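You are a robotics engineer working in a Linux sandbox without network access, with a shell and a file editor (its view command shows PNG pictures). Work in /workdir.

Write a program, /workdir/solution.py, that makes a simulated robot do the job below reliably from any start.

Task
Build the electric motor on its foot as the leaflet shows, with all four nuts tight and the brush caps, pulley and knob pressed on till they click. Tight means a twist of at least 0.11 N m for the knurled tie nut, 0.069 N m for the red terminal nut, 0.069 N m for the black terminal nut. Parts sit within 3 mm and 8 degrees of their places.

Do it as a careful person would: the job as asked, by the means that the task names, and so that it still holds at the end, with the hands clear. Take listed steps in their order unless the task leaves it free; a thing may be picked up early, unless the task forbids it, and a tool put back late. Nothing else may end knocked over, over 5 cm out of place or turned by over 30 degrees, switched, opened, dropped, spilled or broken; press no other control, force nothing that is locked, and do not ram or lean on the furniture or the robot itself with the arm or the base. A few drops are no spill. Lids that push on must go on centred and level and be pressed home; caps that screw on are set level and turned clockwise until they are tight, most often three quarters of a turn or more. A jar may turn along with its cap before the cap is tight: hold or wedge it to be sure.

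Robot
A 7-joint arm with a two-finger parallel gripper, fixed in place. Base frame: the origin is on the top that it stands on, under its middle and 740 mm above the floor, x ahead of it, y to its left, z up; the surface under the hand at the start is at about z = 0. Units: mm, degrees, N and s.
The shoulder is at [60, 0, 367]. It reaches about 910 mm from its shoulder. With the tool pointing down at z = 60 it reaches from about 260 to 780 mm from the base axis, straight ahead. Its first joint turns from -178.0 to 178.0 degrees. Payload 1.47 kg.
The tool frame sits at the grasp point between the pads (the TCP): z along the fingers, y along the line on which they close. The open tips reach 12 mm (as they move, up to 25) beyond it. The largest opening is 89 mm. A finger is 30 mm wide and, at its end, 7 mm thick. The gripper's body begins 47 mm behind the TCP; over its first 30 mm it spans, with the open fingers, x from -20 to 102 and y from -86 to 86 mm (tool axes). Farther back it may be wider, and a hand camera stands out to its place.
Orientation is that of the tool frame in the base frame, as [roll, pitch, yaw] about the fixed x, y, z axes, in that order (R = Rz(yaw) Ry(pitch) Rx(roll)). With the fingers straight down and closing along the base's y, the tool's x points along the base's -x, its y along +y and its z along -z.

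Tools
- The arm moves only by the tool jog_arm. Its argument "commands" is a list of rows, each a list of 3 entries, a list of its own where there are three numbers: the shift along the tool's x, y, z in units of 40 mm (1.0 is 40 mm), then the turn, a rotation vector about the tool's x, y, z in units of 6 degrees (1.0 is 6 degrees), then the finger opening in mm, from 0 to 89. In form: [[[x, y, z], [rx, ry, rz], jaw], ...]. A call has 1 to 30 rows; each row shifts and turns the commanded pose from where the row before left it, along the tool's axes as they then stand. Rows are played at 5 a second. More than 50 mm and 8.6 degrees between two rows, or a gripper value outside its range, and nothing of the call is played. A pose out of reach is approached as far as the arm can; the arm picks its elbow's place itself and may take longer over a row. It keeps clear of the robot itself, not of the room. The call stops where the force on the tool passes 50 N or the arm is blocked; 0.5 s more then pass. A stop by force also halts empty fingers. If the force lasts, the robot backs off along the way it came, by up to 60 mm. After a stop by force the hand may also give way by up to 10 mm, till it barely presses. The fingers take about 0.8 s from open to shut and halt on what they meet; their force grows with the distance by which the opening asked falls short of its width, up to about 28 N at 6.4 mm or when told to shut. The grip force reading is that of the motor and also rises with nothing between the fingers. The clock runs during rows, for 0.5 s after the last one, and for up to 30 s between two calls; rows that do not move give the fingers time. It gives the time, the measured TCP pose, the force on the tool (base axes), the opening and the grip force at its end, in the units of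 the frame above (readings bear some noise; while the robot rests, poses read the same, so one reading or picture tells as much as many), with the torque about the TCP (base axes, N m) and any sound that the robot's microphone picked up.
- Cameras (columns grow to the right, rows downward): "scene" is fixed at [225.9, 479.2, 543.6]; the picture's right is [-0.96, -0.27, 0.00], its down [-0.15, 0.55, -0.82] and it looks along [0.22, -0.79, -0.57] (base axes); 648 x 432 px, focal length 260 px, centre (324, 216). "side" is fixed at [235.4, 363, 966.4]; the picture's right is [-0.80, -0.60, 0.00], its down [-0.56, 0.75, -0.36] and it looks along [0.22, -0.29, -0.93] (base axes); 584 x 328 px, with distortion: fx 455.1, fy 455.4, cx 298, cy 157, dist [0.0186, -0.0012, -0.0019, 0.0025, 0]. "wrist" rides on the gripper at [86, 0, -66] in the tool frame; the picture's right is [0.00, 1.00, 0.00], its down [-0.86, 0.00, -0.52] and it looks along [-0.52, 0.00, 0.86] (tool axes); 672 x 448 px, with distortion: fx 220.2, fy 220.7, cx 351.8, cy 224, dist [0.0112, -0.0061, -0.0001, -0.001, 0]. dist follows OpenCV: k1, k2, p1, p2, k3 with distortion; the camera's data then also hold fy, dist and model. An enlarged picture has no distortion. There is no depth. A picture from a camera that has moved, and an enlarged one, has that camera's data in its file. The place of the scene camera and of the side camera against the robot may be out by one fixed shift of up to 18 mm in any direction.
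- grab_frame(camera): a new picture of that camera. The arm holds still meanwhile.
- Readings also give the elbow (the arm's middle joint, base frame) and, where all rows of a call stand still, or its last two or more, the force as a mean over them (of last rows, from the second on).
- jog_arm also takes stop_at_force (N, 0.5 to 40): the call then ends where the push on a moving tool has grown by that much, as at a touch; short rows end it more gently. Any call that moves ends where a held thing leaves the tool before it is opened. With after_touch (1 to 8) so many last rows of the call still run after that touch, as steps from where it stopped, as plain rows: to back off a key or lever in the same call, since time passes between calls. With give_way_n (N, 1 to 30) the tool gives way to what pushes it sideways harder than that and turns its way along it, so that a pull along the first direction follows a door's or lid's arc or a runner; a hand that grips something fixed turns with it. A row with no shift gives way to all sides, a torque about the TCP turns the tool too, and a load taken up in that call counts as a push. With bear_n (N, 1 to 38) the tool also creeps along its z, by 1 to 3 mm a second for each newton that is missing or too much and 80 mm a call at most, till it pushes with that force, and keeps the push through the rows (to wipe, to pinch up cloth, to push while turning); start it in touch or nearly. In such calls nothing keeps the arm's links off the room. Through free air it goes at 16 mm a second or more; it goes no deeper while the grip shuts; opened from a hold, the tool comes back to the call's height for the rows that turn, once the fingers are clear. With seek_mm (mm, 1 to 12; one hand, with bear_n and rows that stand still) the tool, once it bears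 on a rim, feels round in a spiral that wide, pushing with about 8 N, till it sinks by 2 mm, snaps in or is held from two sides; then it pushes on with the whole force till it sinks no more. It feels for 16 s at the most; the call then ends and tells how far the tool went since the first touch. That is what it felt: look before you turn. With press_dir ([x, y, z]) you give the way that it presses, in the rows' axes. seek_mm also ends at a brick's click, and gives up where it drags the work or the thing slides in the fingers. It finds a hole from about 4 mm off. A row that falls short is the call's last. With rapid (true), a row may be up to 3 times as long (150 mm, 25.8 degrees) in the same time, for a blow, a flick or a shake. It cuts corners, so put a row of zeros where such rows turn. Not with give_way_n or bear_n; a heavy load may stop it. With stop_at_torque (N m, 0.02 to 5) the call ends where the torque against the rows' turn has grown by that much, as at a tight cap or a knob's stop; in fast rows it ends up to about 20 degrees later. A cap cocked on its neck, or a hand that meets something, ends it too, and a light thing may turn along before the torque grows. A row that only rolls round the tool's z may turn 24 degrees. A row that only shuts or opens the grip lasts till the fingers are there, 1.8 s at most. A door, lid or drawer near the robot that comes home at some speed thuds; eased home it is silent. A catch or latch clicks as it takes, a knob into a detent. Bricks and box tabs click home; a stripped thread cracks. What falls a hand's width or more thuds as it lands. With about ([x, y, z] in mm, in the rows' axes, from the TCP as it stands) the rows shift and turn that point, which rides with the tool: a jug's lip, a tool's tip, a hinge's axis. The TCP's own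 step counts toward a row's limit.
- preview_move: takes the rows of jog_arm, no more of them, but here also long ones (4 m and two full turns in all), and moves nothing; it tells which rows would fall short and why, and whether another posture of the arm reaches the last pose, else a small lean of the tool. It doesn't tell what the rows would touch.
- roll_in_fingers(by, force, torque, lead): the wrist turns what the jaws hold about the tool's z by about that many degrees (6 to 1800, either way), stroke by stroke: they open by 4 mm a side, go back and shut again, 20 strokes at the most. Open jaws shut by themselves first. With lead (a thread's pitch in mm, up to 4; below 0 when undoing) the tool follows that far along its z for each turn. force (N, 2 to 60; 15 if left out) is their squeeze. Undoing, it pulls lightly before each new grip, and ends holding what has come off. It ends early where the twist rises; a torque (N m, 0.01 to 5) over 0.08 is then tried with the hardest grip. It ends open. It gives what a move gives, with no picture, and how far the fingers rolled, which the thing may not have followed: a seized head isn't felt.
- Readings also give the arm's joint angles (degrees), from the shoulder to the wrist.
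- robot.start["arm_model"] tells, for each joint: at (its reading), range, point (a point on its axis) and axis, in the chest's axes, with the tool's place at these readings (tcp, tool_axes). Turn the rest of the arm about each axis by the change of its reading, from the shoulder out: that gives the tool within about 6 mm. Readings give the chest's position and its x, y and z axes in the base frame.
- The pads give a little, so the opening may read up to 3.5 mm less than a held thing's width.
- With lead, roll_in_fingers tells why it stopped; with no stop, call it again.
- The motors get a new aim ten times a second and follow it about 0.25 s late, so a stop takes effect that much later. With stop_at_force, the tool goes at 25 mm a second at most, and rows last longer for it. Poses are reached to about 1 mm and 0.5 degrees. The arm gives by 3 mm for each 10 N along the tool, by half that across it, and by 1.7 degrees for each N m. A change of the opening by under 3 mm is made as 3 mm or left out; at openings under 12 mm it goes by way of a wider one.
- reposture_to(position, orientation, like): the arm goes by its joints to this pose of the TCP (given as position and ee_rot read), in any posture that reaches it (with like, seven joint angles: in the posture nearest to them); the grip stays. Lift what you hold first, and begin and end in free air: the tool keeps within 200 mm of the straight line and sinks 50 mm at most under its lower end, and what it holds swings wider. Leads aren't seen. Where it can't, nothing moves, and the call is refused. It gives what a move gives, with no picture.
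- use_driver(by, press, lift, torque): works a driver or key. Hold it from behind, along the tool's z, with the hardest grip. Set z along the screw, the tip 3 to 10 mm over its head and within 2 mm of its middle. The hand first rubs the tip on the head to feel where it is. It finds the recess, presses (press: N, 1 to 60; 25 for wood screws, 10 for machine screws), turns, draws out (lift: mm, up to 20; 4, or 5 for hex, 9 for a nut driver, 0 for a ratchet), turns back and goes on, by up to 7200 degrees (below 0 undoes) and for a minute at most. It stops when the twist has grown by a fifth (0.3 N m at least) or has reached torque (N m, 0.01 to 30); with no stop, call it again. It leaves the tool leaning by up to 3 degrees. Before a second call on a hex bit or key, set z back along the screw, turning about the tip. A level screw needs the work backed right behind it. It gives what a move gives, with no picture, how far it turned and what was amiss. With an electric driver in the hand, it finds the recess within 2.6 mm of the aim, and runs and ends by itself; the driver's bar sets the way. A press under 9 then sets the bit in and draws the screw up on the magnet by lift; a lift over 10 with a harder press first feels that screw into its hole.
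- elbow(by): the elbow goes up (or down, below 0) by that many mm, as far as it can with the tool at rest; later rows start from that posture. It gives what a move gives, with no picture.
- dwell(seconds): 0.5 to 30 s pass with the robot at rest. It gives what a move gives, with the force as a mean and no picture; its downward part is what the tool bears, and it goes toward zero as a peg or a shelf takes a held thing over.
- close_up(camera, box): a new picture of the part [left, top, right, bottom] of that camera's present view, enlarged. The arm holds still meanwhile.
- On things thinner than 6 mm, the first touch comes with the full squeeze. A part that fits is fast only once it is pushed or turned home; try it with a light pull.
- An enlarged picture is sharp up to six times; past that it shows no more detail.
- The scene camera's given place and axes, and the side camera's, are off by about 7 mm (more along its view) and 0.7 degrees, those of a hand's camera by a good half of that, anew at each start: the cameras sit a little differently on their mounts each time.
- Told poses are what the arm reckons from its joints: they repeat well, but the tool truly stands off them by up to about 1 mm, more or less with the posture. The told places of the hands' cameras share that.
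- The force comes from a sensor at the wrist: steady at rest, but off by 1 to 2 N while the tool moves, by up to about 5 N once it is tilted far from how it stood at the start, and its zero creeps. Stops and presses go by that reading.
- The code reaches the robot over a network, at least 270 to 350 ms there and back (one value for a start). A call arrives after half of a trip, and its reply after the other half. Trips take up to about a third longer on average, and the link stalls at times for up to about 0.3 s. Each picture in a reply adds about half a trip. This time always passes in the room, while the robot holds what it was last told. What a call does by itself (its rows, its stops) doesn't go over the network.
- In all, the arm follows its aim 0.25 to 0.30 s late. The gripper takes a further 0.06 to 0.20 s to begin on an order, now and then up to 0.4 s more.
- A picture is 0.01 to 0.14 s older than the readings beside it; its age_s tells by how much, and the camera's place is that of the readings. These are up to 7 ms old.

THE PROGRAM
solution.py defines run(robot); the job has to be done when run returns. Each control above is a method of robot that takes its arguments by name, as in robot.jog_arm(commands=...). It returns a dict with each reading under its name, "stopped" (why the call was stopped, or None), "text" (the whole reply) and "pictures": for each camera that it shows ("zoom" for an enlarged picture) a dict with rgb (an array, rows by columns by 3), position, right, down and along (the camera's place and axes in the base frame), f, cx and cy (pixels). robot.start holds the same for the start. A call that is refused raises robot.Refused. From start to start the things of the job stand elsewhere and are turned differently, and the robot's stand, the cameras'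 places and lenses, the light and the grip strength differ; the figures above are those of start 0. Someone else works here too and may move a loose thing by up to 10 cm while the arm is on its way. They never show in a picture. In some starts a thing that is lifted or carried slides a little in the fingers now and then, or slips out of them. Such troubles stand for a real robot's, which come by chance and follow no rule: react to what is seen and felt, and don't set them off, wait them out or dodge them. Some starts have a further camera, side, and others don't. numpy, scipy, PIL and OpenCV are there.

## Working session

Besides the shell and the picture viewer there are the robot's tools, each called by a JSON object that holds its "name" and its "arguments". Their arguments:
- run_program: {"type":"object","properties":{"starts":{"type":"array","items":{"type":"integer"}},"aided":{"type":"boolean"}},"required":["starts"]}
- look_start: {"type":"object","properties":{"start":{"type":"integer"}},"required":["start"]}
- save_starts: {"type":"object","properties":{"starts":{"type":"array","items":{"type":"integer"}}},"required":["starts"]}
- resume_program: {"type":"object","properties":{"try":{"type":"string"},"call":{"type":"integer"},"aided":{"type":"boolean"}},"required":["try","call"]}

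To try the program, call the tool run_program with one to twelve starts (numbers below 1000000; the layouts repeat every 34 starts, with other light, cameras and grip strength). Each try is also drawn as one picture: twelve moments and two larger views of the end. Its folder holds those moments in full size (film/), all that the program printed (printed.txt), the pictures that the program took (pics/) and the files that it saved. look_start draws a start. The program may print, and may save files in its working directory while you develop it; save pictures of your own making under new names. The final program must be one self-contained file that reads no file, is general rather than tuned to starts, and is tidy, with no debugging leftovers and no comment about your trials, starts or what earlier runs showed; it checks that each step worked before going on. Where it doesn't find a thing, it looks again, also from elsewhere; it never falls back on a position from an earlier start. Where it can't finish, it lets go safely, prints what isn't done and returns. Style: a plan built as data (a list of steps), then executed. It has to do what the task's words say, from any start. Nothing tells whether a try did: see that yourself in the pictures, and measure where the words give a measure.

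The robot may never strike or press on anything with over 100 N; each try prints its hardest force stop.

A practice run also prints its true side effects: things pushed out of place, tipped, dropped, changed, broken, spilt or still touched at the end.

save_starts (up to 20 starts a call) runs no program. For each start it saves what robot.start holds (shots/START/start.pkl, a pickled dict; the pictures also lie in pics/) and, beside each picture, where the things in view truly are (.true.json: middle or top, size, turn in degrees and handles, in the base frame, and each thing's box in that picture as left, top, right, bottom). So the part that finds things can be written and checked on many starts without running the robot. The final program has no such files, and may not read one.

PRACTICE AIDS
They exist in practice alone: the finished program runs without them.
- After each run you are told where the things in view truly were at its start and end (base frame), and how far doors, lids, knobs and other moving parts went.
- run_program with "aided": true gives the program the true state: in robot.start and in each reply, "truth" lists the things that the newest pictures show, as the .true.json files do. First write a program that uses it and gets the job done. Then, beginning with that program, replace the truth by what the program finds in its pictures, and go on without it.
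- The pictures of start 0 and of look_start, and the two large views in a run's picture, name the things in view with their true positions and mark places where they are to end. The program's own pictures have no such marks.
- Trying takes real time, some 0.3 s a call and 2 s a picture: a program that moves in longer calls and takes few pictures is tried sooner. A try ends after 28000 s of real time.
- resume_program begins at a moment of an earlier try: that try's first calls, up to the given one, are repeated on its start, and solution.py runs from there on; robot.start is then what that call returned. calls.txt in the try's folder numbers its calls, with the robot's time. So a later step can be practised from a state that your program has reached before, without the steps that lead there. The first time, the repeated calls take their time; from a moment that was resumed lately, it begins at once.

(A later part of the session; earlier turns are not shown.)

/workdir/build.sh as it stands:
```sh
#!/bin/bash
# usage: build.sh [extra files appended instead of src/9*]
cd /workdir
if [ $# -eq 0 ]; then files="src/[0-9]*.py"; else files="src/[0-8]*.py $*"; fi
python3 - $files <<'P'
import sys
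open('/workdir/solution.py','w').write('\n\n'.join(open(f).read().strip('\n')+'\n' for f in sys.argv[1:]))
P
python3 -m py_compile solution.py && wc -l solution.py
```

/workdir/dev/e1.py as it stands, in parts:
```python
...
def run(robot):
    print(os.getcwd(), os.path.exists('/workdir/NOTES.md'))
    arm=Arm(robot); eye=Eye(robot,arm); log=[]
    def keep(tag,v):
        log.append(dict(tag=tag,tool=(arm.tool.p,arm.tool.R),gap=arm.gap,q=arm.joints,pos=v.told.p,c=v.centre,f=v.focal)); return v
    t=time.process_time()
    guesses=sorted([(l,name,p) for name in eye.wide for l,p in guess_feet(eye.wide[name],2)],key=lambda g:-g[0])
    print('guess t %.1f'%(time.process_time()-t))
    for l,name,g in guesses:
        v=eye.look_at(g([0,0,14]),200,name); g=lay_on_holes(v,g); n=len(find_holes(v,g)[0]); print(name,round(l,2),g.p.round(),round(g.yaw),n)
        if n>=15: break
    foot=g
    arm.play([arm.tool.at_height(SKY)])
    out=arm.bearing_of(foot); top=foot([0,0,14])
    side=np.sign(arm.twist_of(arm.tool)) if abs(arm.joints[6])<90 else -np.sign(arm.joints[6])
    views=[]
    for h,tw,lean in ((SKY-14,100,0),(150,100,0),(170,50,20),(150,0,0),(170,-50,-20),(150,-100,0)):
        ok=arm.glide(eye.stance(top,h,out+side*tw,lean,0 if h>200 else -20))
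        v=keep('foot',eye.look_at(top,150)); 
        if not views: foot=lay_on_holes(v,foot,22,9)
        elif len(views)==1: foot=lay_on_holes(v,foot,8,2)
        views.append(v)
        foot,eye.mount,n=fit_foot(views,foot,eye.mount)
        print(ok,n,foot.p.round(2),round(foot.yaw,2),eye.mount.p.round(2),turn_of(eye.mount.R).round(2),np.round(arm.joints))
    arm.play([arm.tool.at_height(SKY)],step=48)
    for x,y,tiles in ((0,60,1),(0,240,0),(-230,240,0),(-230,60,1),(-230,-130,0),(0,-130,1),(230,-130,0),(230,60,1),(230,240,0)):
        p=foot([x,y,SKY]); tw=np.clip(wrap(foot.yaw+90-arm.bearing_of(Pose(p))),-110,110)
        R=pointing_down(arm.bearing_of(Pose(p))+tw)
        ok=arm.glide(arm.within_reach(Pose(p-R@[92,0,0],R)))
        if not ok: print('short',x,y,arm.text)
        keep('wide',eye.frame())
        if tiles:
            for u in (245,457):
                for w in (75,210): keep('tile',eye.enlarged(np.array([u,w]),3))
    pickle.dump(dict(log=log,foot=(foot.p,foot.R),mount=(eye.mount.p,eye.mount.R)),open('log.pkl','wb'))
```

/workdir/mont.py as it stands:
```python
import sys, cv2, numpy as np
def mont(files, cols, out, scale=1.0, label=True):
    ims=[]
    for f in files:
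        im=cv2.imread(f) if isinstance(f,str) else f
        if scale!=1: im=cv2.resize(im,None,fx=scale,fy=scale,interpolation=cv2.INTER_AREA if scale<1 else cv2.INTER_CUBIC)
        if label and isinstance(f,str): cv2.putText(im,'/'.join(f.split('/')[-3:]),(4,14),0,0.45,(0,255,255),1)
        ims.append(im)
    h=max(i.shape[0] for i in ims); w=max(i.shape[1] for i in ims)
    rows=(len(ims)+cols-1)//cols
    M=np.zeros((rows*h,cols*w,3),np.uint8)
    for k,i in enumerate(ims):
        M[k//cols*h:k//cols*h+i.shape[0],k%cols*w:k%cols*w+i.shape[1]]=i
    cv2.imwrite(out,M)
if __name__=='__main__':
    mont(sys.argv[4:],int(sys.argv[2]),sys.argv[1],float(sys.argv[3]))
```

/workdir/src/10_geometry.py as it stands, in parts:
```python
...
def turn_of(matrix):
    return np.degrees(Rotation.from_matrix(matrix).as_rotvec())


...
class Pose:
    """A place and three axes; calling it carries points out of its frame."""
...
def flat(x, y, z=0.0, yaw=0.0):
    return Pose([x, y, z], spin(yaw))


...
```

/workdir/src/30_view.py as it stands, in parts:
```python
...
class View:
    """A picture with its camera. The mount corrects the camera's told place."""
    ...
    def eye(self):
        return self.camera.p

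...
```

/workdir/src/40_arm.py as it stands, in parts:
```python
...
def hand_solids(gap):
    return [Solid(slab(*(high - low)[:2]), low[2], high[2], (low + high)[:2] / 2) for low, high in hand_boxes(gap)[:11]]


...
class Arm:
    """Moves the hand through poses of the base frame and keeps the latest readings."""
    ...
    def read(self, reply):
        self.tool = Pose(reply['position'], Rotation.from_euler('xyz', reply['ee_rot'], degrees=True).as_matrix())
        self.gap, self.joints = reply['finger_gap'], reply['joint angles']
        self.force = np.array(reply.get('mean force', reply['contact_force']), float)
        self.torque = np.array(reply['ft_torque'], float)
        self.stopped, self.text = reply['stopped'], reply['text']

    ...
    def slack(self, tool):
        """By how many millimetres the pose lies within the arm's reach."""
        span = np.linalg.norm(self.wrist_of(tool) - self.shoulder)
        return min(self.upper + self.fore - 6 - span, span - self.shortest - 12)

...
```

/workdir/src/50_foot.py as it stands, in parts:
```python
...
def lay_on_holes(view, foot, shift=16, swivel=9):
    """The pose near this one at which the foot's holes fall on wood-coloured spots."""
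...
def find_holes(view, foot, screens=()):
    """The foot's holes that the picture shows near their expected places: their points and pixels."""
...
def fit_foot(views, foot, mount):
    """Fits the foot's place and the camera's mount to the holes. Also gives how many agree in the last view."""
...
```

View /workdir/v/a.png

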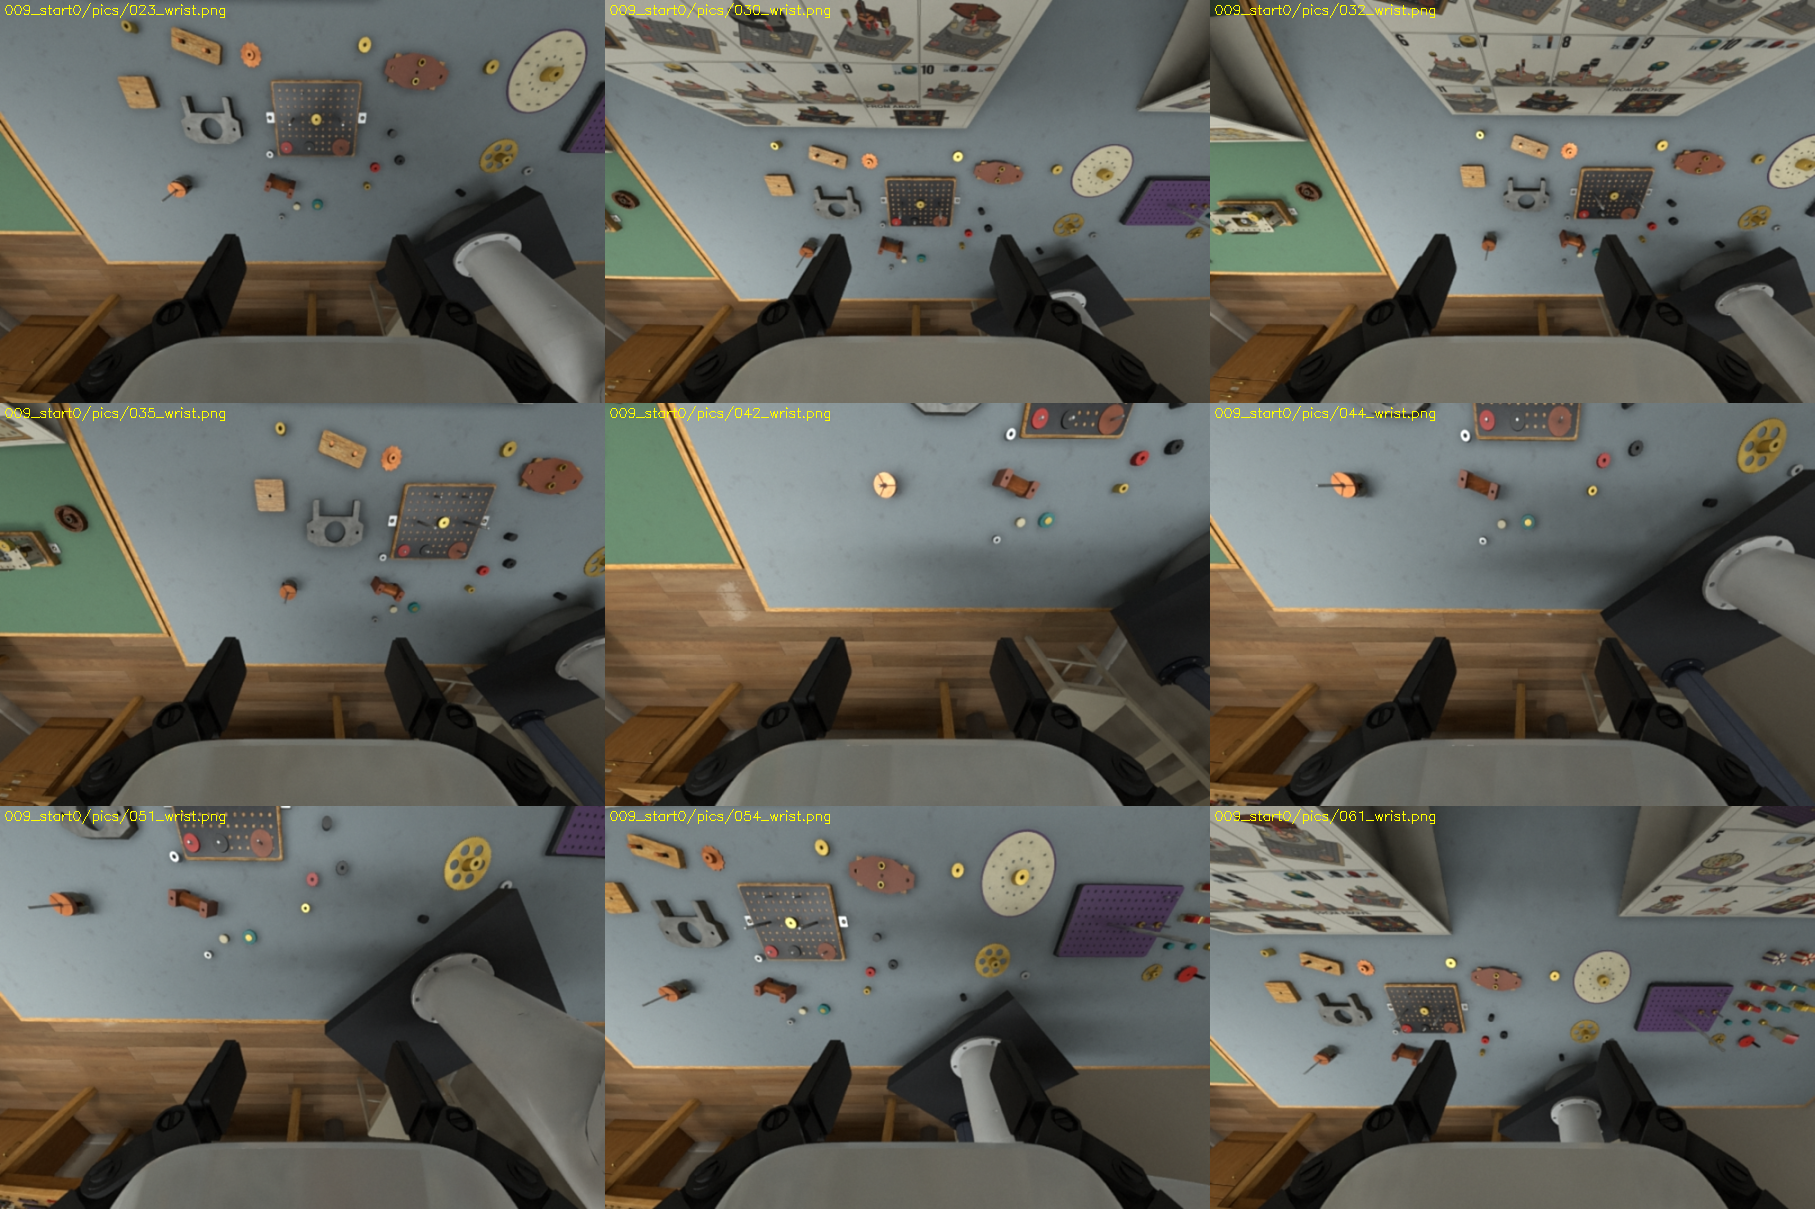

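View /workdir/v/b.png

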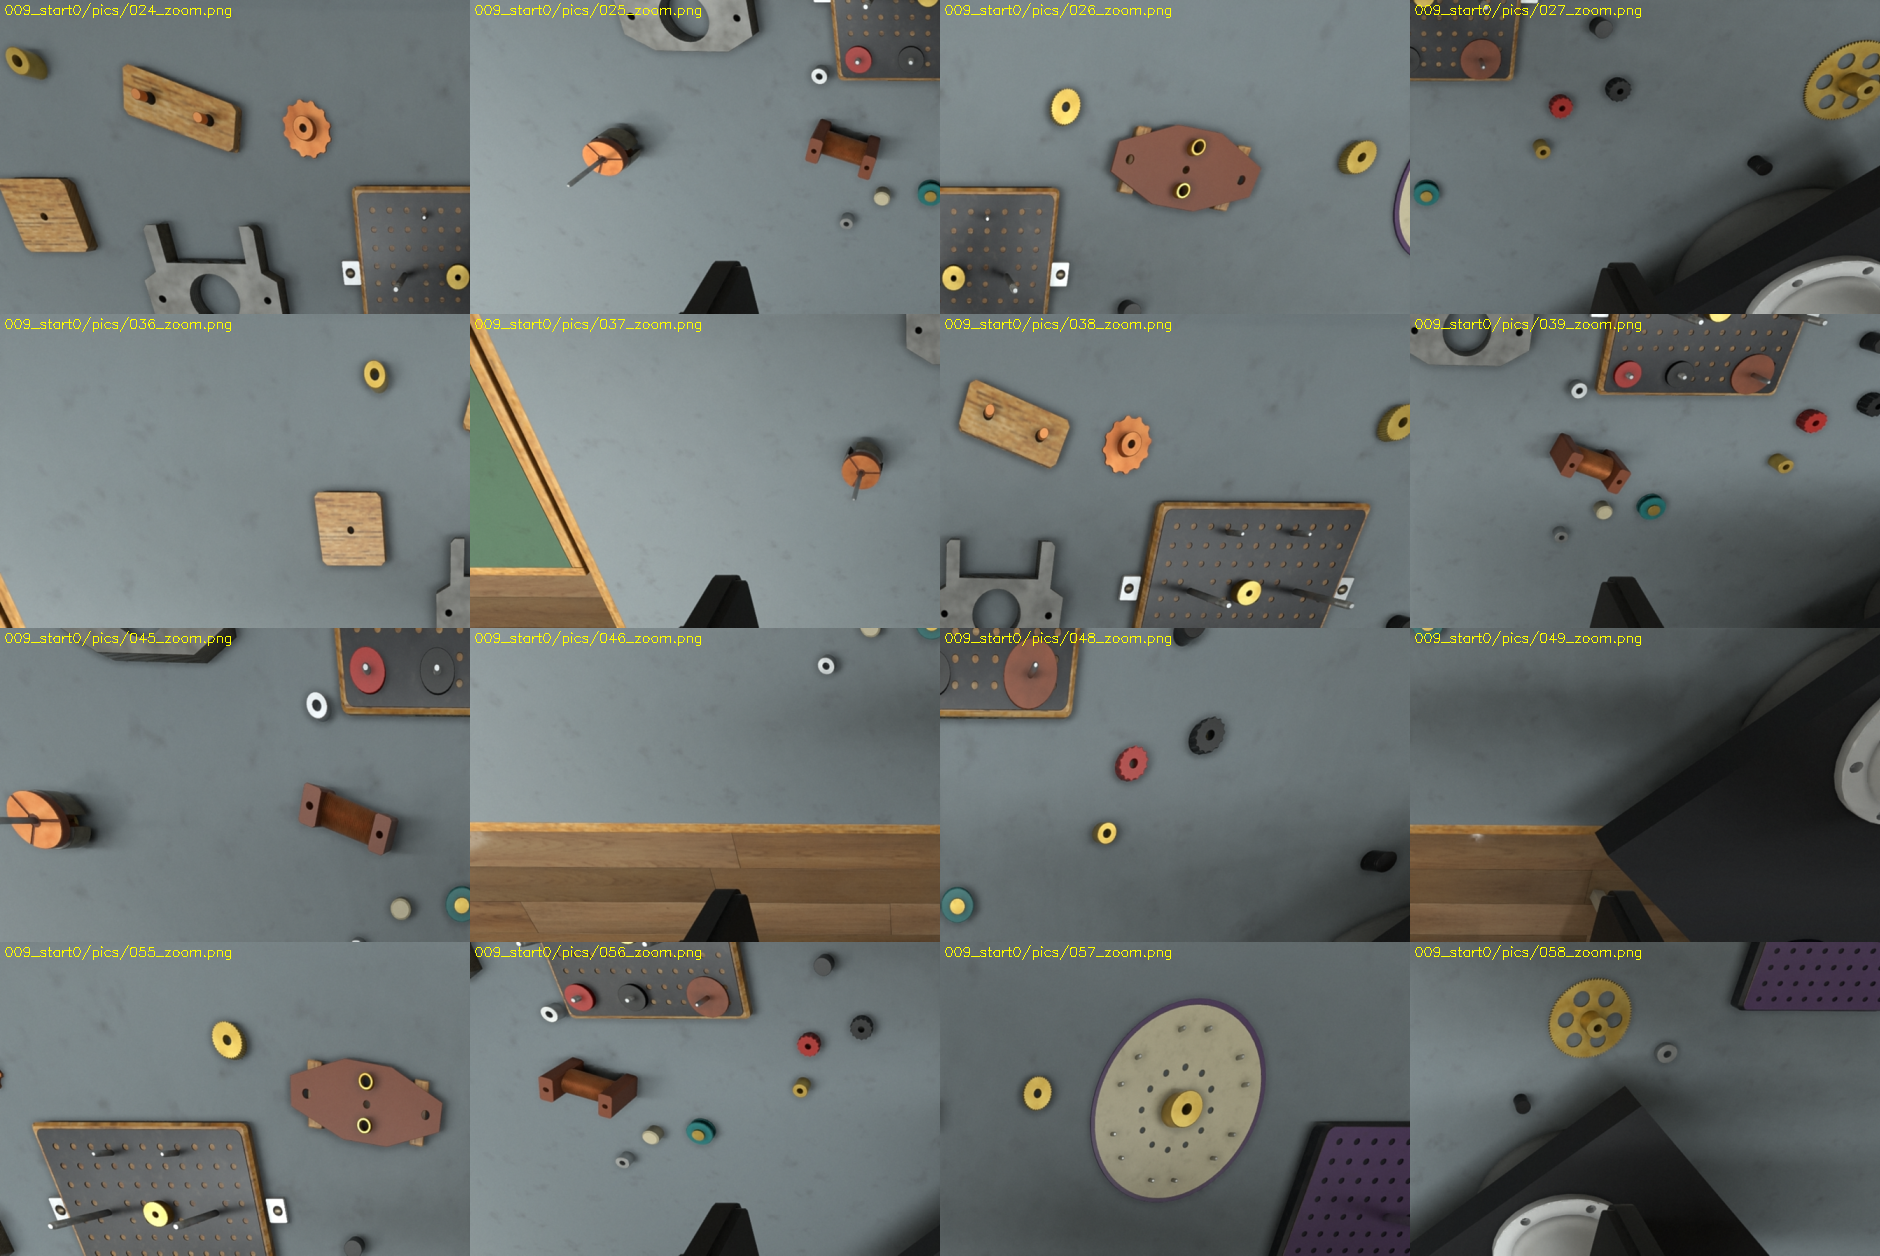

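```bash
cd /workdir; python3 - <<'E'
s=open('dev/e1.py').read()
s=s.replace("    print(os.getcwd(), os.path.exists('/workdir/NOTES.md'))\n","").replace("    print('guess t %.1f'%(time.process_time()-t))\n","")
s=s.replace("        print(ok,n,foot.p.round(2),round(foot.yaw,2),eye.mount.p.round(2),turn_of(eye.mount.R).round(2),np.round(arm.joints))\n","        if not ok or n<40: print('CAL',h,tw,ok,n,arm.text[:200])\n    print('z %.2f'%foot.p[2])\n")
s=s.replace("print('short',x,y,arm.text)","print('short',x,y,arm.text[:150])").replace("((0,60,1),(0,240,0),(-230,240,0),(-230,60,1),(-230,-130,0),(0,-130,1),(230,-130,0),(230,60,1),(230,240,0))","((0,100,1),(0,240,0),(-230,240,0),(-190,80,1),(-230,-130,0),(0,-130,0),(230,-130,0),(190,80,1),(230,240,0))")
open('dev/e1.py','w').write(s)
E
./build.sh dev/e1.py
```

```text
746 solution.py
```

{"name": "run_program", "arguments": {"starts": [1,6,16,17,20,22,27,30]}}

```text
start 1: the program ran to its end; ended at 68 s after 45 calls; force stops 0; side effects: none; picture: runs/010_start1/film.png
truly, at the start (base frame, mm): steel spacer middle [585.0, -324.0, 6.0], turned -114.0 degrees; brass spacer middle [384.0, -284.0, 8.0], turned 133.0 degrees; steel spacer middle [171.0, -52.0, 6.0], turned -8.0 degrees; brass spacer middle [317.0, -285.0, 8.0], turned 41.0 degrees; field core middle [11.0, -242.0, 9.0], turned -54.0 degrees; field coil middle [232.0, -297.0, 22.0], turned -62.0 degrees; motor armature middle [308.0, -223.0, 43.0], turned -175.0 degrees; brush plate middle [625.0, -123.0, 15.0], turned 2.0 degrees; carbon brush middle [201.0, -122.0, 16.0], turned 22.0 degrees; carbon brush middle [236.0, -107.0, 16.0], turned 22.0 degrees; copper switch wheel middle [460.0, -58.0, 6.0], turned -58.0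 degrees; knurled tie nut middle [397.0, -63.0, 5.0], turned 41.0 degrees; knurled tie nut middle [622.0, -288.0, 5.0], turned -18.0 degrees; brush cap middle [709.0, -229.0, 8.0], turned 166.0 degrees; brush cap middle [723.0, -102.0, 8.0], turned 39.0 degrees; teal motor pulley middle [640.0, -6.0, 7.0], turned 95.0 degrees
truly, at the end (base frame, mm): steel spacer middle [585.0, -324.0, 6.0], turned -114.0 degrees; brass spacer middle [384.0, -284.0, 8.0], turned 133.0 degrees; steel spacer middle [171.0, -52.0, 6.0], turned -8.0 degrees; brass spacer middle [317.0, -285.0, 8.0], turned 41.0 degrees; field core middle [11.0, -242.0, 9.0], turned -54.0 degrees; field coil middle [232.0, -297.0, 22.0], turned -62.0 degrees; motor armature middle [308.0, -223.0, 43.0], turned -175.0 degrees; brush plate middle [625.0, -123.0, 15.0], turned 2.0 degrees; carbon brush middle [201.0, -122.0, 16.0], turned 22.0 degrees; carbon brush middle [236.0, -107.0, 16.0], turned 22.0 degrees; copper switch wheel middle [460.0, -58.0, 6.0], turned -58.0 degrees; knurled tie nut middle [397.0, -63.0, 5.0], turned 41.0 degrees; knurled tie nut middle [622.0, -288.0, 5.0], turned -18.0 degrees; brush cap middle [709.0, -229.0, 8.0], turned 166.0 degrees; brush cap middle [723.0, -102.0, 8.0], turned 39.0 degrees; teal motor pulley middle [640.0, -6.0, 7.0], turned 95.0 degrees
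side 0.78 [ 433. -153.    0.] 0 64
CAL 170 50 True 0 time: 17.6
position: [420.9, -115.6, 181.3]
ee_rot: [-179.9, -20.0, -72.4]
contact_force: [0.2, -0.1, -0.1]
ft_torque: [0.02, 0.02, 0.0]
finger_gap: 88.9
gripper_force: 0.1
joint angles: [-32.8, -6.0,
CAL 170 -50 True 0 time: 24.3
position: [501.0, -117.1, 166.7]
ee_rot: [-179.9, 20.1, 27.8]
contact_force: [0.5, -0.8, 0.3]
ft_torque: [0.11, 0.06, -0.05]
finger_gap: 88.9
gripper_force: 0.0
joint angles: [-30.1, 23.9, 
z 52.94

start 6: the program ran to its end; ended at 73 s after 45 calls; force stops 0; side effects: none; picture: runs/010_start6/film.png
truly, at the start (base frame, mm): steel spacer middle [631.0, 281.0, 6.0], turned 136.0 degrees; brass spacer middle [408.0, 220.0, 8.0], turned -59.0 degrees; steel spacer middle [374.0, 145.0, 6.0], turned -21.0 degrees; brass spacer middle [105.0, 352.0, 8.0], turned -48.0 degrees; field core middle [306.0, 273.0, 9.0], turned -23.0 degrees; field coil middle [174.0, 248.0, 22.0], turned -18.0 degrees; motor armature middle [391.0, 314.0, 37.0], turned 156.0 degrees; brush plate middle [661.0, 376.0, 15.0], turned 8.0 degrees; carbon brush middle [309.0, 410.0, 16.0], turned -2.0 degrees; carbon brush middle [347.0, 409.0, 16.0], turned -2.0 degrees; copper switch wheel middle [478.0, 417.0, 6.0], turned -61.0 degrees; knurled tie nut middle [445.0, 152.0, 5.0], turned -137.0 degrees; knurled tie nut middle [709.0, 63.0, 5.0], turned -146.0 degrees; brush cap middle [697.0, 479.0, 8.0], turned 63.0 degrees; brush cap middle [719.0, 435.0, 8.0], turned 114.0 degrees; teal motor pulley middle [774.0, 242.0, 7.0], turned 43.0 degrees
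truly, at the end (base frame, mm): steel spacer middle [631.0, 281.0, 6.0], turned 136.0 degrees; brass spacer middle [408.0, 220.0, 8.0], turned -59.0 degrees; steel spacer middle [374.0, 145.0, 6.0], turned -21.0 degrees; brass spacer middle [105.0, 352.0, 8.0], turned -48.0 degrees; field core middle [306.0, 273.0, 9.0], turned -23.0 degrees; field coil middle [174.0, 248.0, 22.0], turned -18.0 degrees; motor armature middle [391.0, 314.0, 37.0], turned 156.0 degrees; brush plate middle [661.0, 376.0, 15.0], turned 8.0 degrees; carbon brush middle [309.0, 410.0, 16.0], turned -2.0 degrees; carbon brush middle [347.0, 409.0, 16.0], turned -2.0 degrees; copper switch wheel middle [478.0, 417.0, 6.0], turned -61.0 degrees; knurled tie nut middle [445.0, 152.0, 5.0], turned -137.0 degrees; knurled tie nut middle [709.0, 63.0, 5.0], turned -146.0 degrees; brush cap middle [697.0, 479.0, 8.0], turned 63.0 degrees; brush cap middle [719.0, 435.0, 8.0], turned 114.0 degrees; teal motor pulley middle [774.0, 242.0, 7.0], turned 43.0 degrees
wrist 0.78 [500. 302.   0.] 0 63
z -0.81
short 190 80 time: 68.2
position: [681.5, 254.1, 328.8]
ee_rot: [179.9, 0.0, 89.6]
contact_force: [0.6, -0.4, -0.4]
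ft_torque: [0.07, 0.09, 0.0]
finger_gap: 88.9
g
short 230 240 time: 72.1
position: [673.1, 266.9, 329.9]
ee_rot: [179.9, 0.0, 89.7]
contact_force: [0.3, -0.1, 0.0]
ft_torque: [0.03, 0.04, 0.01]
finger_gap: 88.9
g

start 16: the program ran to its end; ended at 73 s after 45 calls; force stops 0; side effects: none; picture: runs/010_start16/film.png
truly, at the start (base frame, mm): steel spacer middle [598.0, 429.0, 6.0], turned 176.0 degrees; brass spacer middle [549.0, 488.0, 8.0], turned 95.0 degrees; steel spacer middle [379.0, 150.0, 6.0], turned 115.0 degrees; brass spacer middle [586.0, 322.0, 8.0], turned -145.0 degrees; field core middle [334.0, 325.0, 9.0], turned -10.0 degrees; field coil middle [519.0, 411.0, 22.0], turned 108.0 degrees; motor armature middle [850.0, 231.0, 43.0], turned -116.0 degrees; brush plate middle [379.0, 7.0, 15.0], turned -106.0 degrees; carbon brush middle [665.0, 213.0, 16.0], turned -138.0 degrees; carbon brush middle [636.0, 187.0, 16.0], turned -138.0 degrees; copper switch wheel middle [513.0, 43.0, 6.0], turned -12.0 degrees; knurled tie nut middle [201.0, 222.0, 5.0], turned -132.0 degrees; knurled tie nut middle [563.0, 271.0, 5.0], turned -45.0 degrees; brush cap middle [230.0, 23.0, 8.0], turned 81.0 degrees; brush cap middle [301.0, 56.0, 8.0], turned -101.0 degrees; teal motor pulley middle [640.0, 120.0, 7.0], turned 142.0 degrees
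truly, at the end (base frame, mm): steel spacer middle [598.0, 429.0, 6.0], turned 176.0 degrees; brass spacer middle [549.0, 488.0, 8.0], turned 95.0 degrees; steel spacer middle [379.0, 150.0, 6.0], turned 115.0 degrees; brass spacer middle [586.0, 322.0, 8.0], turned -145.0 degrees; field core middle [334.0, 325.0, 9.0], turned -10.0 degrees; field coil middle [519.0, 411.0, 22.0], turned 108.0 degrees; motor armature middle [850.0, 231.0, 43.0], turned -116.0 degrees; brush plate middle [379.0, 7.0, 15.0], turned -106.0 degrees; carbon brush middle [665.0, 213.0, 16.0], turned -138.0 degrees; carbon brush middle [636.0, 187.0, 16.0], turned -138.0 degrees; copper switch wheel middle [513.0, 43.0, 6.0], turned -12.0 degrees; knurled tie nut middle [201.0, 222.0, 5.0], turned -132.0 degrees; knurled tie nut middle [563.0, 271.0, 5.0], turned -45.0 degrees; brush cap middle [230.0, 23.0, 8.0], turned 81.0 degrees; brush cap middle [301.0, 56.0, 8.0], turned -101.0 degrees; teal motor pulley middle [640.0, 120.0, 7.0], turned 142.0 degrees
scene 0.74 [493. 147.   0.] -135 59
z -1.20

start 17: the program ran to its end; ended at 71 s after 45 calls; force stops 0; side effects: none; picture: runs/010_start17/film.png
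truly, at the start (base frame, mm): steel spacer middle [539.0, 413.0, 6.0], turned -66.0 degrees; brass spacer middle [642.0, 115.0, 8.0], turned 91.0 degrees; steel spacer middle [490.0, 31.0, 6.0], turned -16.0 degrees; brass spacer middle [666.0, 387.0, 8.0], turned -157.0 degrees; field core middle [631.0, 244.0, 9.0], turned -158.0 degrees; field coil middle [521.0, 279.0, 22.0], turned 132.0 degrees; motor armature middle [796.0, 285.0, 43.0], turned 142.0 degrees; brush plate middle [321.0, 43.0, 15.0], turned -109.0 degrees; copper switch wheel middle [195.0, 32.0, 6.0], turned 66.0 degrees; knurled tie nut middle [393.0, -92.0, 5.0], turned -83.0 degrees; knurled tie nut middle [548.0, 23.0, 5.0], turned -180.0 degrees; brush cap middle [383.0, 355.0, 8.0], turned 109.0 degrees; brush cap middle [467.0, -27.0, 8.0], turned 40.0 degrees; teal motor pulley middle [380.0, -171.0, 7.0], turned 31.0 degrees; cream switch knob middle [468.0, 243.0, 7.0], turned -167.0 degrees; red terminal nut middle [226.0, -25.0, 6.0], turned -173.0 degrees
truly, at the end (base frame, mm): steel spacer middle [539.0, 413.0, 6.0], turned -66.0 degrees; brass spacer middle [642.0, 115.0, 8.0], turned 91.0 degrees; steel spacer middle [490.0, 31.0, 6.0], turned -16.0 degrees; brass spacer middle [666.0, 387.0, 8.0], turned -157.0 degrees; field core middle [631.0, 244.0, 9.0], turned -158.0 degrees; field coil middle [521.0, 279.0, 22.0], turned 132.0 degrees; motor armature middle [796.0, 285.0, 43.0], turned 142.0 degrees; brush plate middle [321.0, 43.0, 15.0], turned -109.0 degrees; carbon brush middle [742.0, 214.0, 16.0], turned -114.0 degrees; carbon brush middle [726.0, 179.0, 16.0], turned -114.0 degrees; copper switch wheel middle [195.0, 32.0, 6.0], turned 66.0 degrees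; knurled tie nut middle [393.0, -92.0, 5.0], turned -83.0 degrees; knurled tie nut middle [548.0, 23.0, 5.0], turned -180.0 degrees; brush cap middle [383.0, 355.0, 8.0], turned 109.0 degrees; brush cap middle [467.0, -27.0, 8.0], turned 40.0 degrees; teal motor pulley middle [380.0, -171.0, 7.0], turned 31.0 degrees
side 0.82 [498. 123.   0.] -136 62
z -0.73

start 20: the program ran to its end; ended at 72 s after 45 calls; force stops 0; side effects: none; picture: runs/010_start20/film.png
truly, at the start (base frame, mm): steel spacer middle [3.0, 475.0, 6.0], turned 75.0 degrees; brass spacer middle [200.0, 167.0, 8.0], turned -76.0 degrees; steel spacer middle [314.0, 223.0, 6.0], turned -33.0 degrees; brass spacer middle [454.0, 171.0, 8.0], turned 57.0 degrees; field core middle [224.0, 307.0, 9.0], turned -160.0 degrees; field coil middle [60.0, 253.0, 22.0], turned -100.0 degrees; motor armature middle [340.0, 419.0, 18.0], turned -2.0 degrees; brush plate middle [544.0, 228.0, 15.0], turned 37.0 degrees; copper switch wheel middle [314.0, 423.0, 6.0], turned 86.0 degrees; knurled tie nut middle [429.0, 76.0, 5.0], turned 160.0 degrees; knurled tie nut middle [538.0, 50.0, 5.0], turned -166.0 degrees; brush cap middle [650.0, 377.0, 8.0], turned 35.0 degrees; brush cap middle [651.0, 435.0, 8.0], turned -26.0 degrees; teal motor pulley middle [323.0, 160.0, 7.0], turned -171.0 degrees; cream switch knob middle [245.0, 163.0, 7.0], turned 34.0 degrees; red terminal nut middle [416.0, 161.0, 6.0], turned -94.0 degrees
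truly, at the end (base frame, mm): steel spacer middle [3.0, 475.0, 6.0], turned 75.0 degrees; brass spacer middle [200.0, 167.0, 8.0], turned -76.0 degrees; steel spacer middle [314.0, 223.0, 6.0], turned -33.0 degrees; brass spacer middle [454.0, 171.0, 8.0], turned 57.0 degrees; field core middle [224.0, 307.0, 9.0], turned -160.0 degrees; field coil middle [60.0, 253.0, 22.0], turned -100.0 degrees; motor armature middle [340.0, 419.0, 18.0], turned -2.0 degrees; brush plate middle [544.0, 228.0, 15.0], turned 37.0 degrees; carbon brush middle [157.0, 408.0, 16.0], turned -10.0 degrees; carbon brush middle [194.0, 402.0, 16.0], turned -10.0 degrees; copper switch wheel middle [314.0, 423.0, 6.0], turned 86.0 degrees; knurled tie nut middle [429.0, 76.0, 5.0], turned 160.0 degrees; knurled tie nut middle [538.0, 50.0, 5.0], turned -166.0 degrees; brush cap middle [650.0, 377.0, 8.0], turned 35.0 degrees; brush cap middle [651.0, 435.0, 8.0], turned -26.0 degrees; teal motor pulley middle [323.0, 160.0, 7.0], turned -171.0 degrees
side 0.83 [407. 299.   0.] 0 66
z -0.97
short 230 240 time: 71.6
position: [592.2, 351.6, 330.0]
ee_rot: [-179.9, 0.4, 89.4]
contact_force: [0.4, 0.0, 0.4]
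ft_torque: [0.02, 0.06, 0.0]
finger_gap: 89.0
gr

start 22: the program ran to its end; ended at 73 s after 45 calls; force stops 0; side effects: none; picture: runs/010_start22/film.png
truly, at the start (base frame, mm): steel spacer middle [321.0, 426.0, 6.0], turned 24.0 degrees; brass spacer middle [354.0, 377.0, 8.0], turned 19.0 degrees; steel spacer middle [345.0, 344.0, 6.0], turned 175.0 degrees; brass spacer middle [383.0, 205.0, 8.0], turned 126.0 degrees; field core middle [389.0, 106.0, 9.0], turned 95.0 degrees; field coil middle [226.0, 102.0, 22.0], turned -35.0 degrees; motor armature middle [258.0, 194.0, 43.0], turned -12.0 degrees; brush plate middle [553.0, 393.0, 15.0], turned -12.0 degrees; carbon brush middle [272.0, 300.0, 16.0], turned -28.0 degrees; copper switch wheel middle [740.0, 462.0, 6.0], turned 134.0 degrees; knurled tie nut middle [718.0, 292.0, 5.0], turned 85.0 degrees; knurled tie nut middle [406.0, 435.0, 5.0], turned -47.0 degrees; brush cap middle [275.0, 345.0, 8.0], turned 5.0 degrees; brush cap middle [692.0, 438.0, 8.0], turned 34.0 degrees; teal motor pulley middle [605.0, 63.0, 7.0], turned -132.0 degrees; cream switch knob middle [226.0, 436.0, 7.0], turned 134.0 degrees
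truly, at the end (base frame, mm): steel spacer middle [321.0, 426.0, 6.0], turned 24.0 degrees; brass spacer middle [354.0, 377.0, 8.0], turned 19.0 degrees; steel spacer middle [345.0, 344.0, 6.0], turned 175.0 degrees; brass spacer middle [383.0, 205.0, 8.0], turned 126.0 degrees; field core middle [389.0, 106.0, 9.0], turned 95.0 degrees; field coil middle [226.0, 102.0, 22.0], turned -35.0 degrees; motor armature middle [258.0, 194.0, 43.0], turned -12.0 degrees; brush plate middle [553.0, 393.0, 15.0], turned -12.0 degrees; carbon brush middle [272.0, 300.0, 16.0], turned -28.0 degrees; carbon brush middle [305.0, 283.0, 16.0], turned -28.0 degrees; copper switch wheel middle [740.0, 462.0, 6.0], turned 134.0 degrees; knurled tie nut middle [718.0, 292.0, 5.0], turned 85.0 degrees; knurled tie nut middle [406.0, 435.0, 5.0], turned -47.0 degrees; brush cap middle [275.0, 345.0, 8.0], turned 5.0 degrees; brush cap middle [692.0, 438.0, 8.0], turned 34.0 degrees; teal motor pulley middle [605.0, 63.0, 7.0], turned -132.0 degrees
side 0.75 [463. 304.   0.] 0 64
z 0.68
short 230 240 time: 72.7
position: [630.4, 316.1, 330.1]
ee_rot: [-179.9, -0.2, 89.7]
contact_force: [0.2, -0.2, 0.3]
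ft_torque: [0.02, 0.03, 0.0]
finger_gap: 88.7

start 27: the program ran to its end; ended at 72 s after 45 calls; force stops 0; side effects: none; picture: runs/010_start27/film.png
truly, at the start (base frame, mm): steel spacer middle [287.0, -575.0, 6.0], turned -17.0 degrees; brass spacer middle [142.0, -236.0, 8.0], turned -98.0 degrees; steel spacer middle [421.0, -423.0, 6.0], turned -107.0 degrees; brass spacer middle [191.0, -425.0, 8.0], turned 158.0 degrees; field core middle [319.0, -250.0, 9.0], turned 74.0 degrees; field coil middle [77.0, -310.0, 22.0], turned 136.0 degrees; motor armature middle [203.0, -170.0, 43.0], turned 40.0 degrees; brush plate middle [373.0, -655.0, 15.0], turned -111.0 degrees; copper switch wheel middle [205.0, -698.0, 6.0], turned 156.0 degrees; knurled tie nut middle [259.0, -768.0, 5.0], turned 97.0 degrees; knurled tie nut middle [137.0, -428.0, 5.0], turned -173.0 degrees; brush cap middle [71.0, -493.0, 8.0], turned -15.0 degrees; brush cap middle [454.0, -714.0, 8.0], turned -154.0 degrees; teal motor pulley middle [392.0, -512.0, 7.0], turned 24.0 degrees; cream switch knob middle [94.0, -191.0, 7.0], turned -166.0 degrees; red terminal nut middle [199.0, -473.0, 6.0], turned 93.0 degrees
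truly, at the end (base frame, mm): steel spacer middle [287.0, -575.0, 6.0], turned -17.0 degrees; brass spacer middle [142.0, -236.0, 8.0], turned -98.0 degrees; steel spacer middle [421.0, -423.0, 6.0], turned -107.0 degrees; brass spacer middle [191.0, -425.0, 8.0], turned 158.0 degrees; field core middle [319.0, -250.0, 9.0], turned 74.0 degrees; field coil middle [77.0, -310.0, 22.0], turned 136.0 degrees; motor armature middle [203.0, -170.0, 43.0], turned 40.0 degrees; brush plate middle [373.0, -655.0, 15.0], turned -111.0 degrees; carbon brush middle [412.0, -209.0, 16.0], turned -95.0 degrees; carbon brush middle [409.0, -247.0, 16.0], turned -95.0 degrees; copper switch wheel middle [205.0, -698.0, 6.0], turned 156.0 degrees; knurled tie nut middle [259.0, -768.0, 5.0], turned 97.0 degrees; knurled tie nut middle [137.0, -428.0, 5.0], turned -173.0 degrees; brush cap middle [71.0, -493.0, 8.0], turned -15.0 degrees; brush cap middle [454.0, -714.0, 8.0], turned -154.0 degrees; teal motor pulley middle [392.0, -512.0, 7.0], turned 24.0 degrees
side 0.77 [ 312. -460.    0.] -90 66
z -1.44

start 30: the program ran to its end; ended at 76 s after 45 calls; force stops 0; side effects: none; picture: runs/010_start30/film.png
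truly, at the start (base frame, mm): steel spacer middle [190.0, 440.0, 6.0], turned 80.0 degrees; brass spacer middle [531.0, 81.0, 8.0], turned 69.0 degrees; steel spacer middle [266.0, 213.0, 6.0], turned 129.0 degrees; brass spacer middle [613.0, 226.0, 8.0], turned -48.0 degrees; field core middle [302.0, 318.0, 9.0], turned -4.0 degrees; field coil middle [382.0, 59.0, 22.0], turned -1.0 degrees; motor armature middle [391.0, 437.0, 43.0], turned 1.0 degrees; brush plate middle [713.0, 300.0, 15.0], turned -31.0 degrees; carbon brush middle [284.0, 409.0, 16.0], turned 16.0 degrees; carbon brush middle [321.0, 420.0, 16.0], turned 16.0 degrees; copper switch wheel middle [519.0, 377.0, 6.0], turned 6.0 degrees; knurled tie nut middle [691.0, 441.0, 5.0], turned 171.0 degrees; knurled tie nut middle [484.0, 196.0, 5.0], turned 54.0 degrees; brush cap middle [571.0, 164.0, 8.0], turned -154.0 degrees; brush cap middle [788.0, 393.0, 8.0], turned 150.0 degrees; teal motor pulley middle [557.0, 435.0, 7.0], turned 49.0 degrees
truly, at the end (base frame, mm): steel spacer middle [190.0, 440.0, 6.0], turned 80.0 degrees; brass spacer middle [531.0, 81.0, 8.0], turned 69.0 degrees; steel spacer middle [266.0, 213.0, 6.0], turned 129.0 degrees; brass spacer middle [613.0, 226.0, 8.0], turned -48.0 degrees; field core middle [302.0, 318.0, 9.0], turned -4.0 degrees; field coil middle [382.0, 59.0, 22.0], turned -1.0 degrees; motor armature middle [391.0, 437.0, 43.0], turned 1.0 degrees; brush plate middle [713.0, 300.0, 15.0], turned -31.0 degrees; carbon brush middle [284.0, 409.0, 16.0], turned 16.0 degrees; carbon brush middle [321.0, 420.0, 16.0], turned 16.0 degrees; copper switch wheel middle [519.0, 377.0, 6.0], turned 6.0 degrees; knurled tie nut middle [691.0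, 441.0, 5.0], turned 171.0 degrees; knurled tie nut middle [484.0, 196.0, 5.0], turned 54.0 degrees; brush cap middle [571.0, 164.0, 8.0], turned -154.0 degrees; brush cap middle [788.0, 393.0, 8.0], turned 150.0 degrees; teal motor pulley middle [557.0, 435.0, 7.0], turned 49.0 degrees
wrist 0.8 [496. 291.   0.] 0 61
z -0.75
short 0 240 time: 44.6
position: [500.5, 409.5, 330.1]
ee_rot: [-179.7, -0.2, 90.7]
contact_force: [-0.5, -0.4, 0.2]
ft_torque: [0.06, -0.07, 0.0]
finger_gap: 88.
short 190 80 time: 70.4
position: [673.6, 264.5, 330.0]
ee_rot: [179.9, 0.2, 90.2]
contact_force: [-0.5, -0.2, 0.5]
ft_torque: [0.03, -0.07, 0.0]
finger_gap: 88.7

short 230 240 time: 75.0
position: [669.0, 272.8, 329.5]
ee_rot: [179.8, -0.3, 90.2]
contact_force: [-0.4, -0.1, 0.0]
ft_torque: [0.01, -0.07, 0.0]
finger_gap: 88.7
```

```bash
cd /workdir; cat >> dev/lib.py <<'E'
import json
def load_pic(path):
    d=json.load(open(path[:-4]+'.json')); d=d.get('camera',d) if isinstance(d.get('camera'),dict) else d
    d['rgb']=cv2.imread(path)[:,:,::-1].copy(); return d
def load_run(run):
    L=pickle.load(open(f'/workdir/runs/{run}/log.pkl','rb')); files=sorted(glob.glob(f'/workdir/runs/{run}/pics/*.png')); pics=[load_pic(f) for f in files]
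    mount=Pose(*L['mount']); foot=Pose(*L['foot'])
    for e in L['log']:
        k=[i for i,p in enumerate(pics) if np.allclose(p['position'],e['pos'],atol=.2) and np.allclose([p['cx']-.5,p['cy']-.5],e['c'],atol=.3)]
        e['file']=files[k[0]]; e['tool']=Pose(*e['tool']); e['view']=View(pics[k[0]],mount,[(e['tool'],hand_solids(e['gap']))])
    return L['log'],foot,mount
def truth_of(n):
    th={}
    for f in glob.glob(f'/workdir/shots/{n%34}/pics/*.true.json'):
        for t in json.load(open(f))['things']: th[(t['name'],tuple(t['centre']))]=t
    return list(th.values())
class FakeRobot:
    def __init__(s,n): s.start=pickle.load(open(f'/workdir/shots/{n}/start.pkl','rb'))
E
cat runs/010_start6/pics/060_wrist.json 2>/dev/null | head -c 600; cat > dev/t1.py <<'E'
exec(open('/workdir/dev/lib.py').read())
for n in (6,20,22,30):
    log,foot,mount=load_run(f'010_start{n}'); arm=Arm(FakeRobot(n))
    print(n,arm.upper,arm.fore,arm.shortest,arm.hand_length,arm.wrist_offset)
    for e in log:
        if e['tag']=='wide' and arm.slack(e['tool'])<40: print(e['tool'].p,round(arm.slack(e['tool']),1),e['q'])
print(FakeRobot(0).start['arm_model'])
log,foot,mount=load_run('010_start1')
mont([e['file'] for e in log[:6]],3,'v/a.png',.7)
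E
python3 dev/t1.py; grep -A14 short runs/010_start6/printed.txt | head -40
```

```text
6 297.70317431965685 351.15311475195546 134.00599803126823 246.80993 76.02334630266876
[729.   73.3 329.7] 10.2 [163.2, -58.4, -118.2, 45.8, -48.7, 94.3, -67.1]
[681.5 254.1 328.8] 12.3 [175.6, -67.4, -94.3, 46.1, -70.6, 102.5, -46.6]
[673.1 266.9 329.9] 14.5 [175.9, -67.1, -94.1, 47.6, -70.2, 102.3, -44.8]
20 297.711504648376 351.1963838082619 134.01594092011072 246.84284000000002 75.95527424028434
22 297.73266532243315 351.14632277727185 133.89315740959867 246.77933000000002 76.04941591516469
[640.3 283.9 330.3] 34.9 [173.0, -54.0, -112.8, 61.2, -48.2, 90.6, -42.8]
[630.4 316.1 330.1] 29.7 [175.2, -66.8, -91.0, 57.0, -69.5, 101.5, -35.7]
30 297.7286852152476 351.1667552602325 134.01274993742732 246.86365 75.95929822307798
[726.4  74.3 330.1] 13.2 [159.7, -72.8, -81.1, 46.4, -83.4, 108.0, -61.6]
[673.6 264.5 330. ] 14.6 [175.7, -67.3, -93.5, 47.7, -70.9, 102.7, -45.4]
[669.  272.8 329.5] 16.9 [175.4, -67.4, -93.0, 49.2, -70.6, 102.1, -44.0]
{'at': [-51.74, -14.22, 28.42, 128.19, 7.49, 64.5, 152.74], 'range': [[-175.0, 175.0], [-116.0, 118.0], [-175.0, 175.0], [-3.0, 181.0], [-175.0, 175.0], [-95.0, 178.0], [-175.0, 175.0]], 'point': [[60.0, 0.0, 0.0], [60.0, 0.0, 0.0], [15.4, 56.5, 284.1], [62.8, 36.8, 295.4], [371.6, -111.1, 217.7], [371.6, -111.1, 217.7], [439.3, -145.9, 120.8]], 'axis': [[0.0, 0.0, 1.0], [0.7852, 0.6192, 0.0], [-0.1521, 0.1929, 0.9694], [0.4049, 0.9069, -0.1169], [0.8027, -0.4137, -0.4296], [0.4585, 0.8887, 0.0008], [0.0013, 0.0002, -1.0]], 'slides': [False, False, False, False, False, False, False], 'tcp': [439.5, -145.9, -29.0], 'tool_axes': [[-1.0, 0.0004, -0.0013], [0.0004, 1.0, 0.0002], [0.0013, 0.0002, -1.0]]}
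short 190 80 time: 68.2
position: [681.5, 254.1, 328.8]
ee_rot: [179.9, 0.0, 89.6]
contact_force: [0.6, -0.4, -0.4]
ft_torque: [0.07, 0.09, 0.0]
finger_gap: 88.9
g
short 230 240 time: 72.1
position: [673.1, 266.9, 329.9]
ee_rot: [179.9, 0.0, 89.7]
contact_force: [0.3, -0.1, 0.0]
ft_torque: [0.03, 0.04, 0.01]
finger_gap: 88.9
g
```

View /workdir/v/a.png

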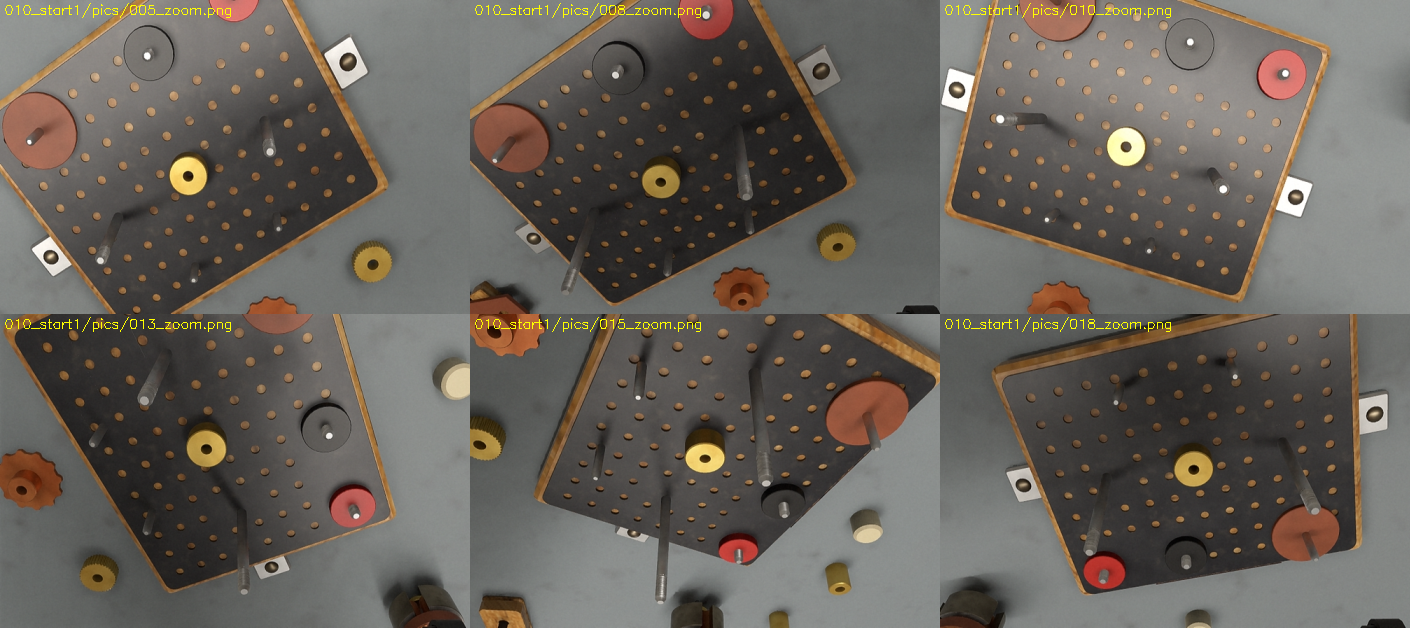

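```bash
cd /workdir; cat > dev/t2.py <<'E'
exec(open('/workdir/dev/lib.py').read())
log,foot,mount=load_run('010_start1')
V=[e['view'] for e in log[:6]]
foot=flat(433,-153,0,0)
for v in V:
    v.camera=v.told
    f=lay_on_holes(v,foot,22,9); print(f.p,f.yaw,len(find_holes(v,f)[0]))
foot=lay_on_holes(V[0],foot,22,9); m=Pose()
for i in range(3):
    if i==1: V[1].camera=V[1].told*m; foot=lay_on_holes(V[1],foot,8,2)
    foot,m,n=fit_foot(V[:i+1],foot,m); print(n,foot.p,foot.yaw,m.p,turn_of(m.R))
E
python3 dev/t2.py
```

```text
[ 455. -159.    0.] 1.0 66
[ 455. -157.    0.] 0.0 64
[ 444. -139.    0.] 1.0 47
[ 454. -135.    0.] 0.0 47
[ 448. -147.    0.] 0.0 58
[ 444. -151.    0.] 1.0 65
67 [ 455.25 -157.79    0.16] 0.07163153915421148 [ 0.   -0.53  3.76] [-0.1   0.06  0.03]
63 [ 455.32 -156.63    0.18] 0.0638311894917093 [-0.01 -0.6   4.08] [-0.24  0.13  0.07]
0 [ 455.32 -156.63    0.18] 0.06373815126503421 [-0.01 -0.6   4.08] [-0.24  0.13  0.07]
```

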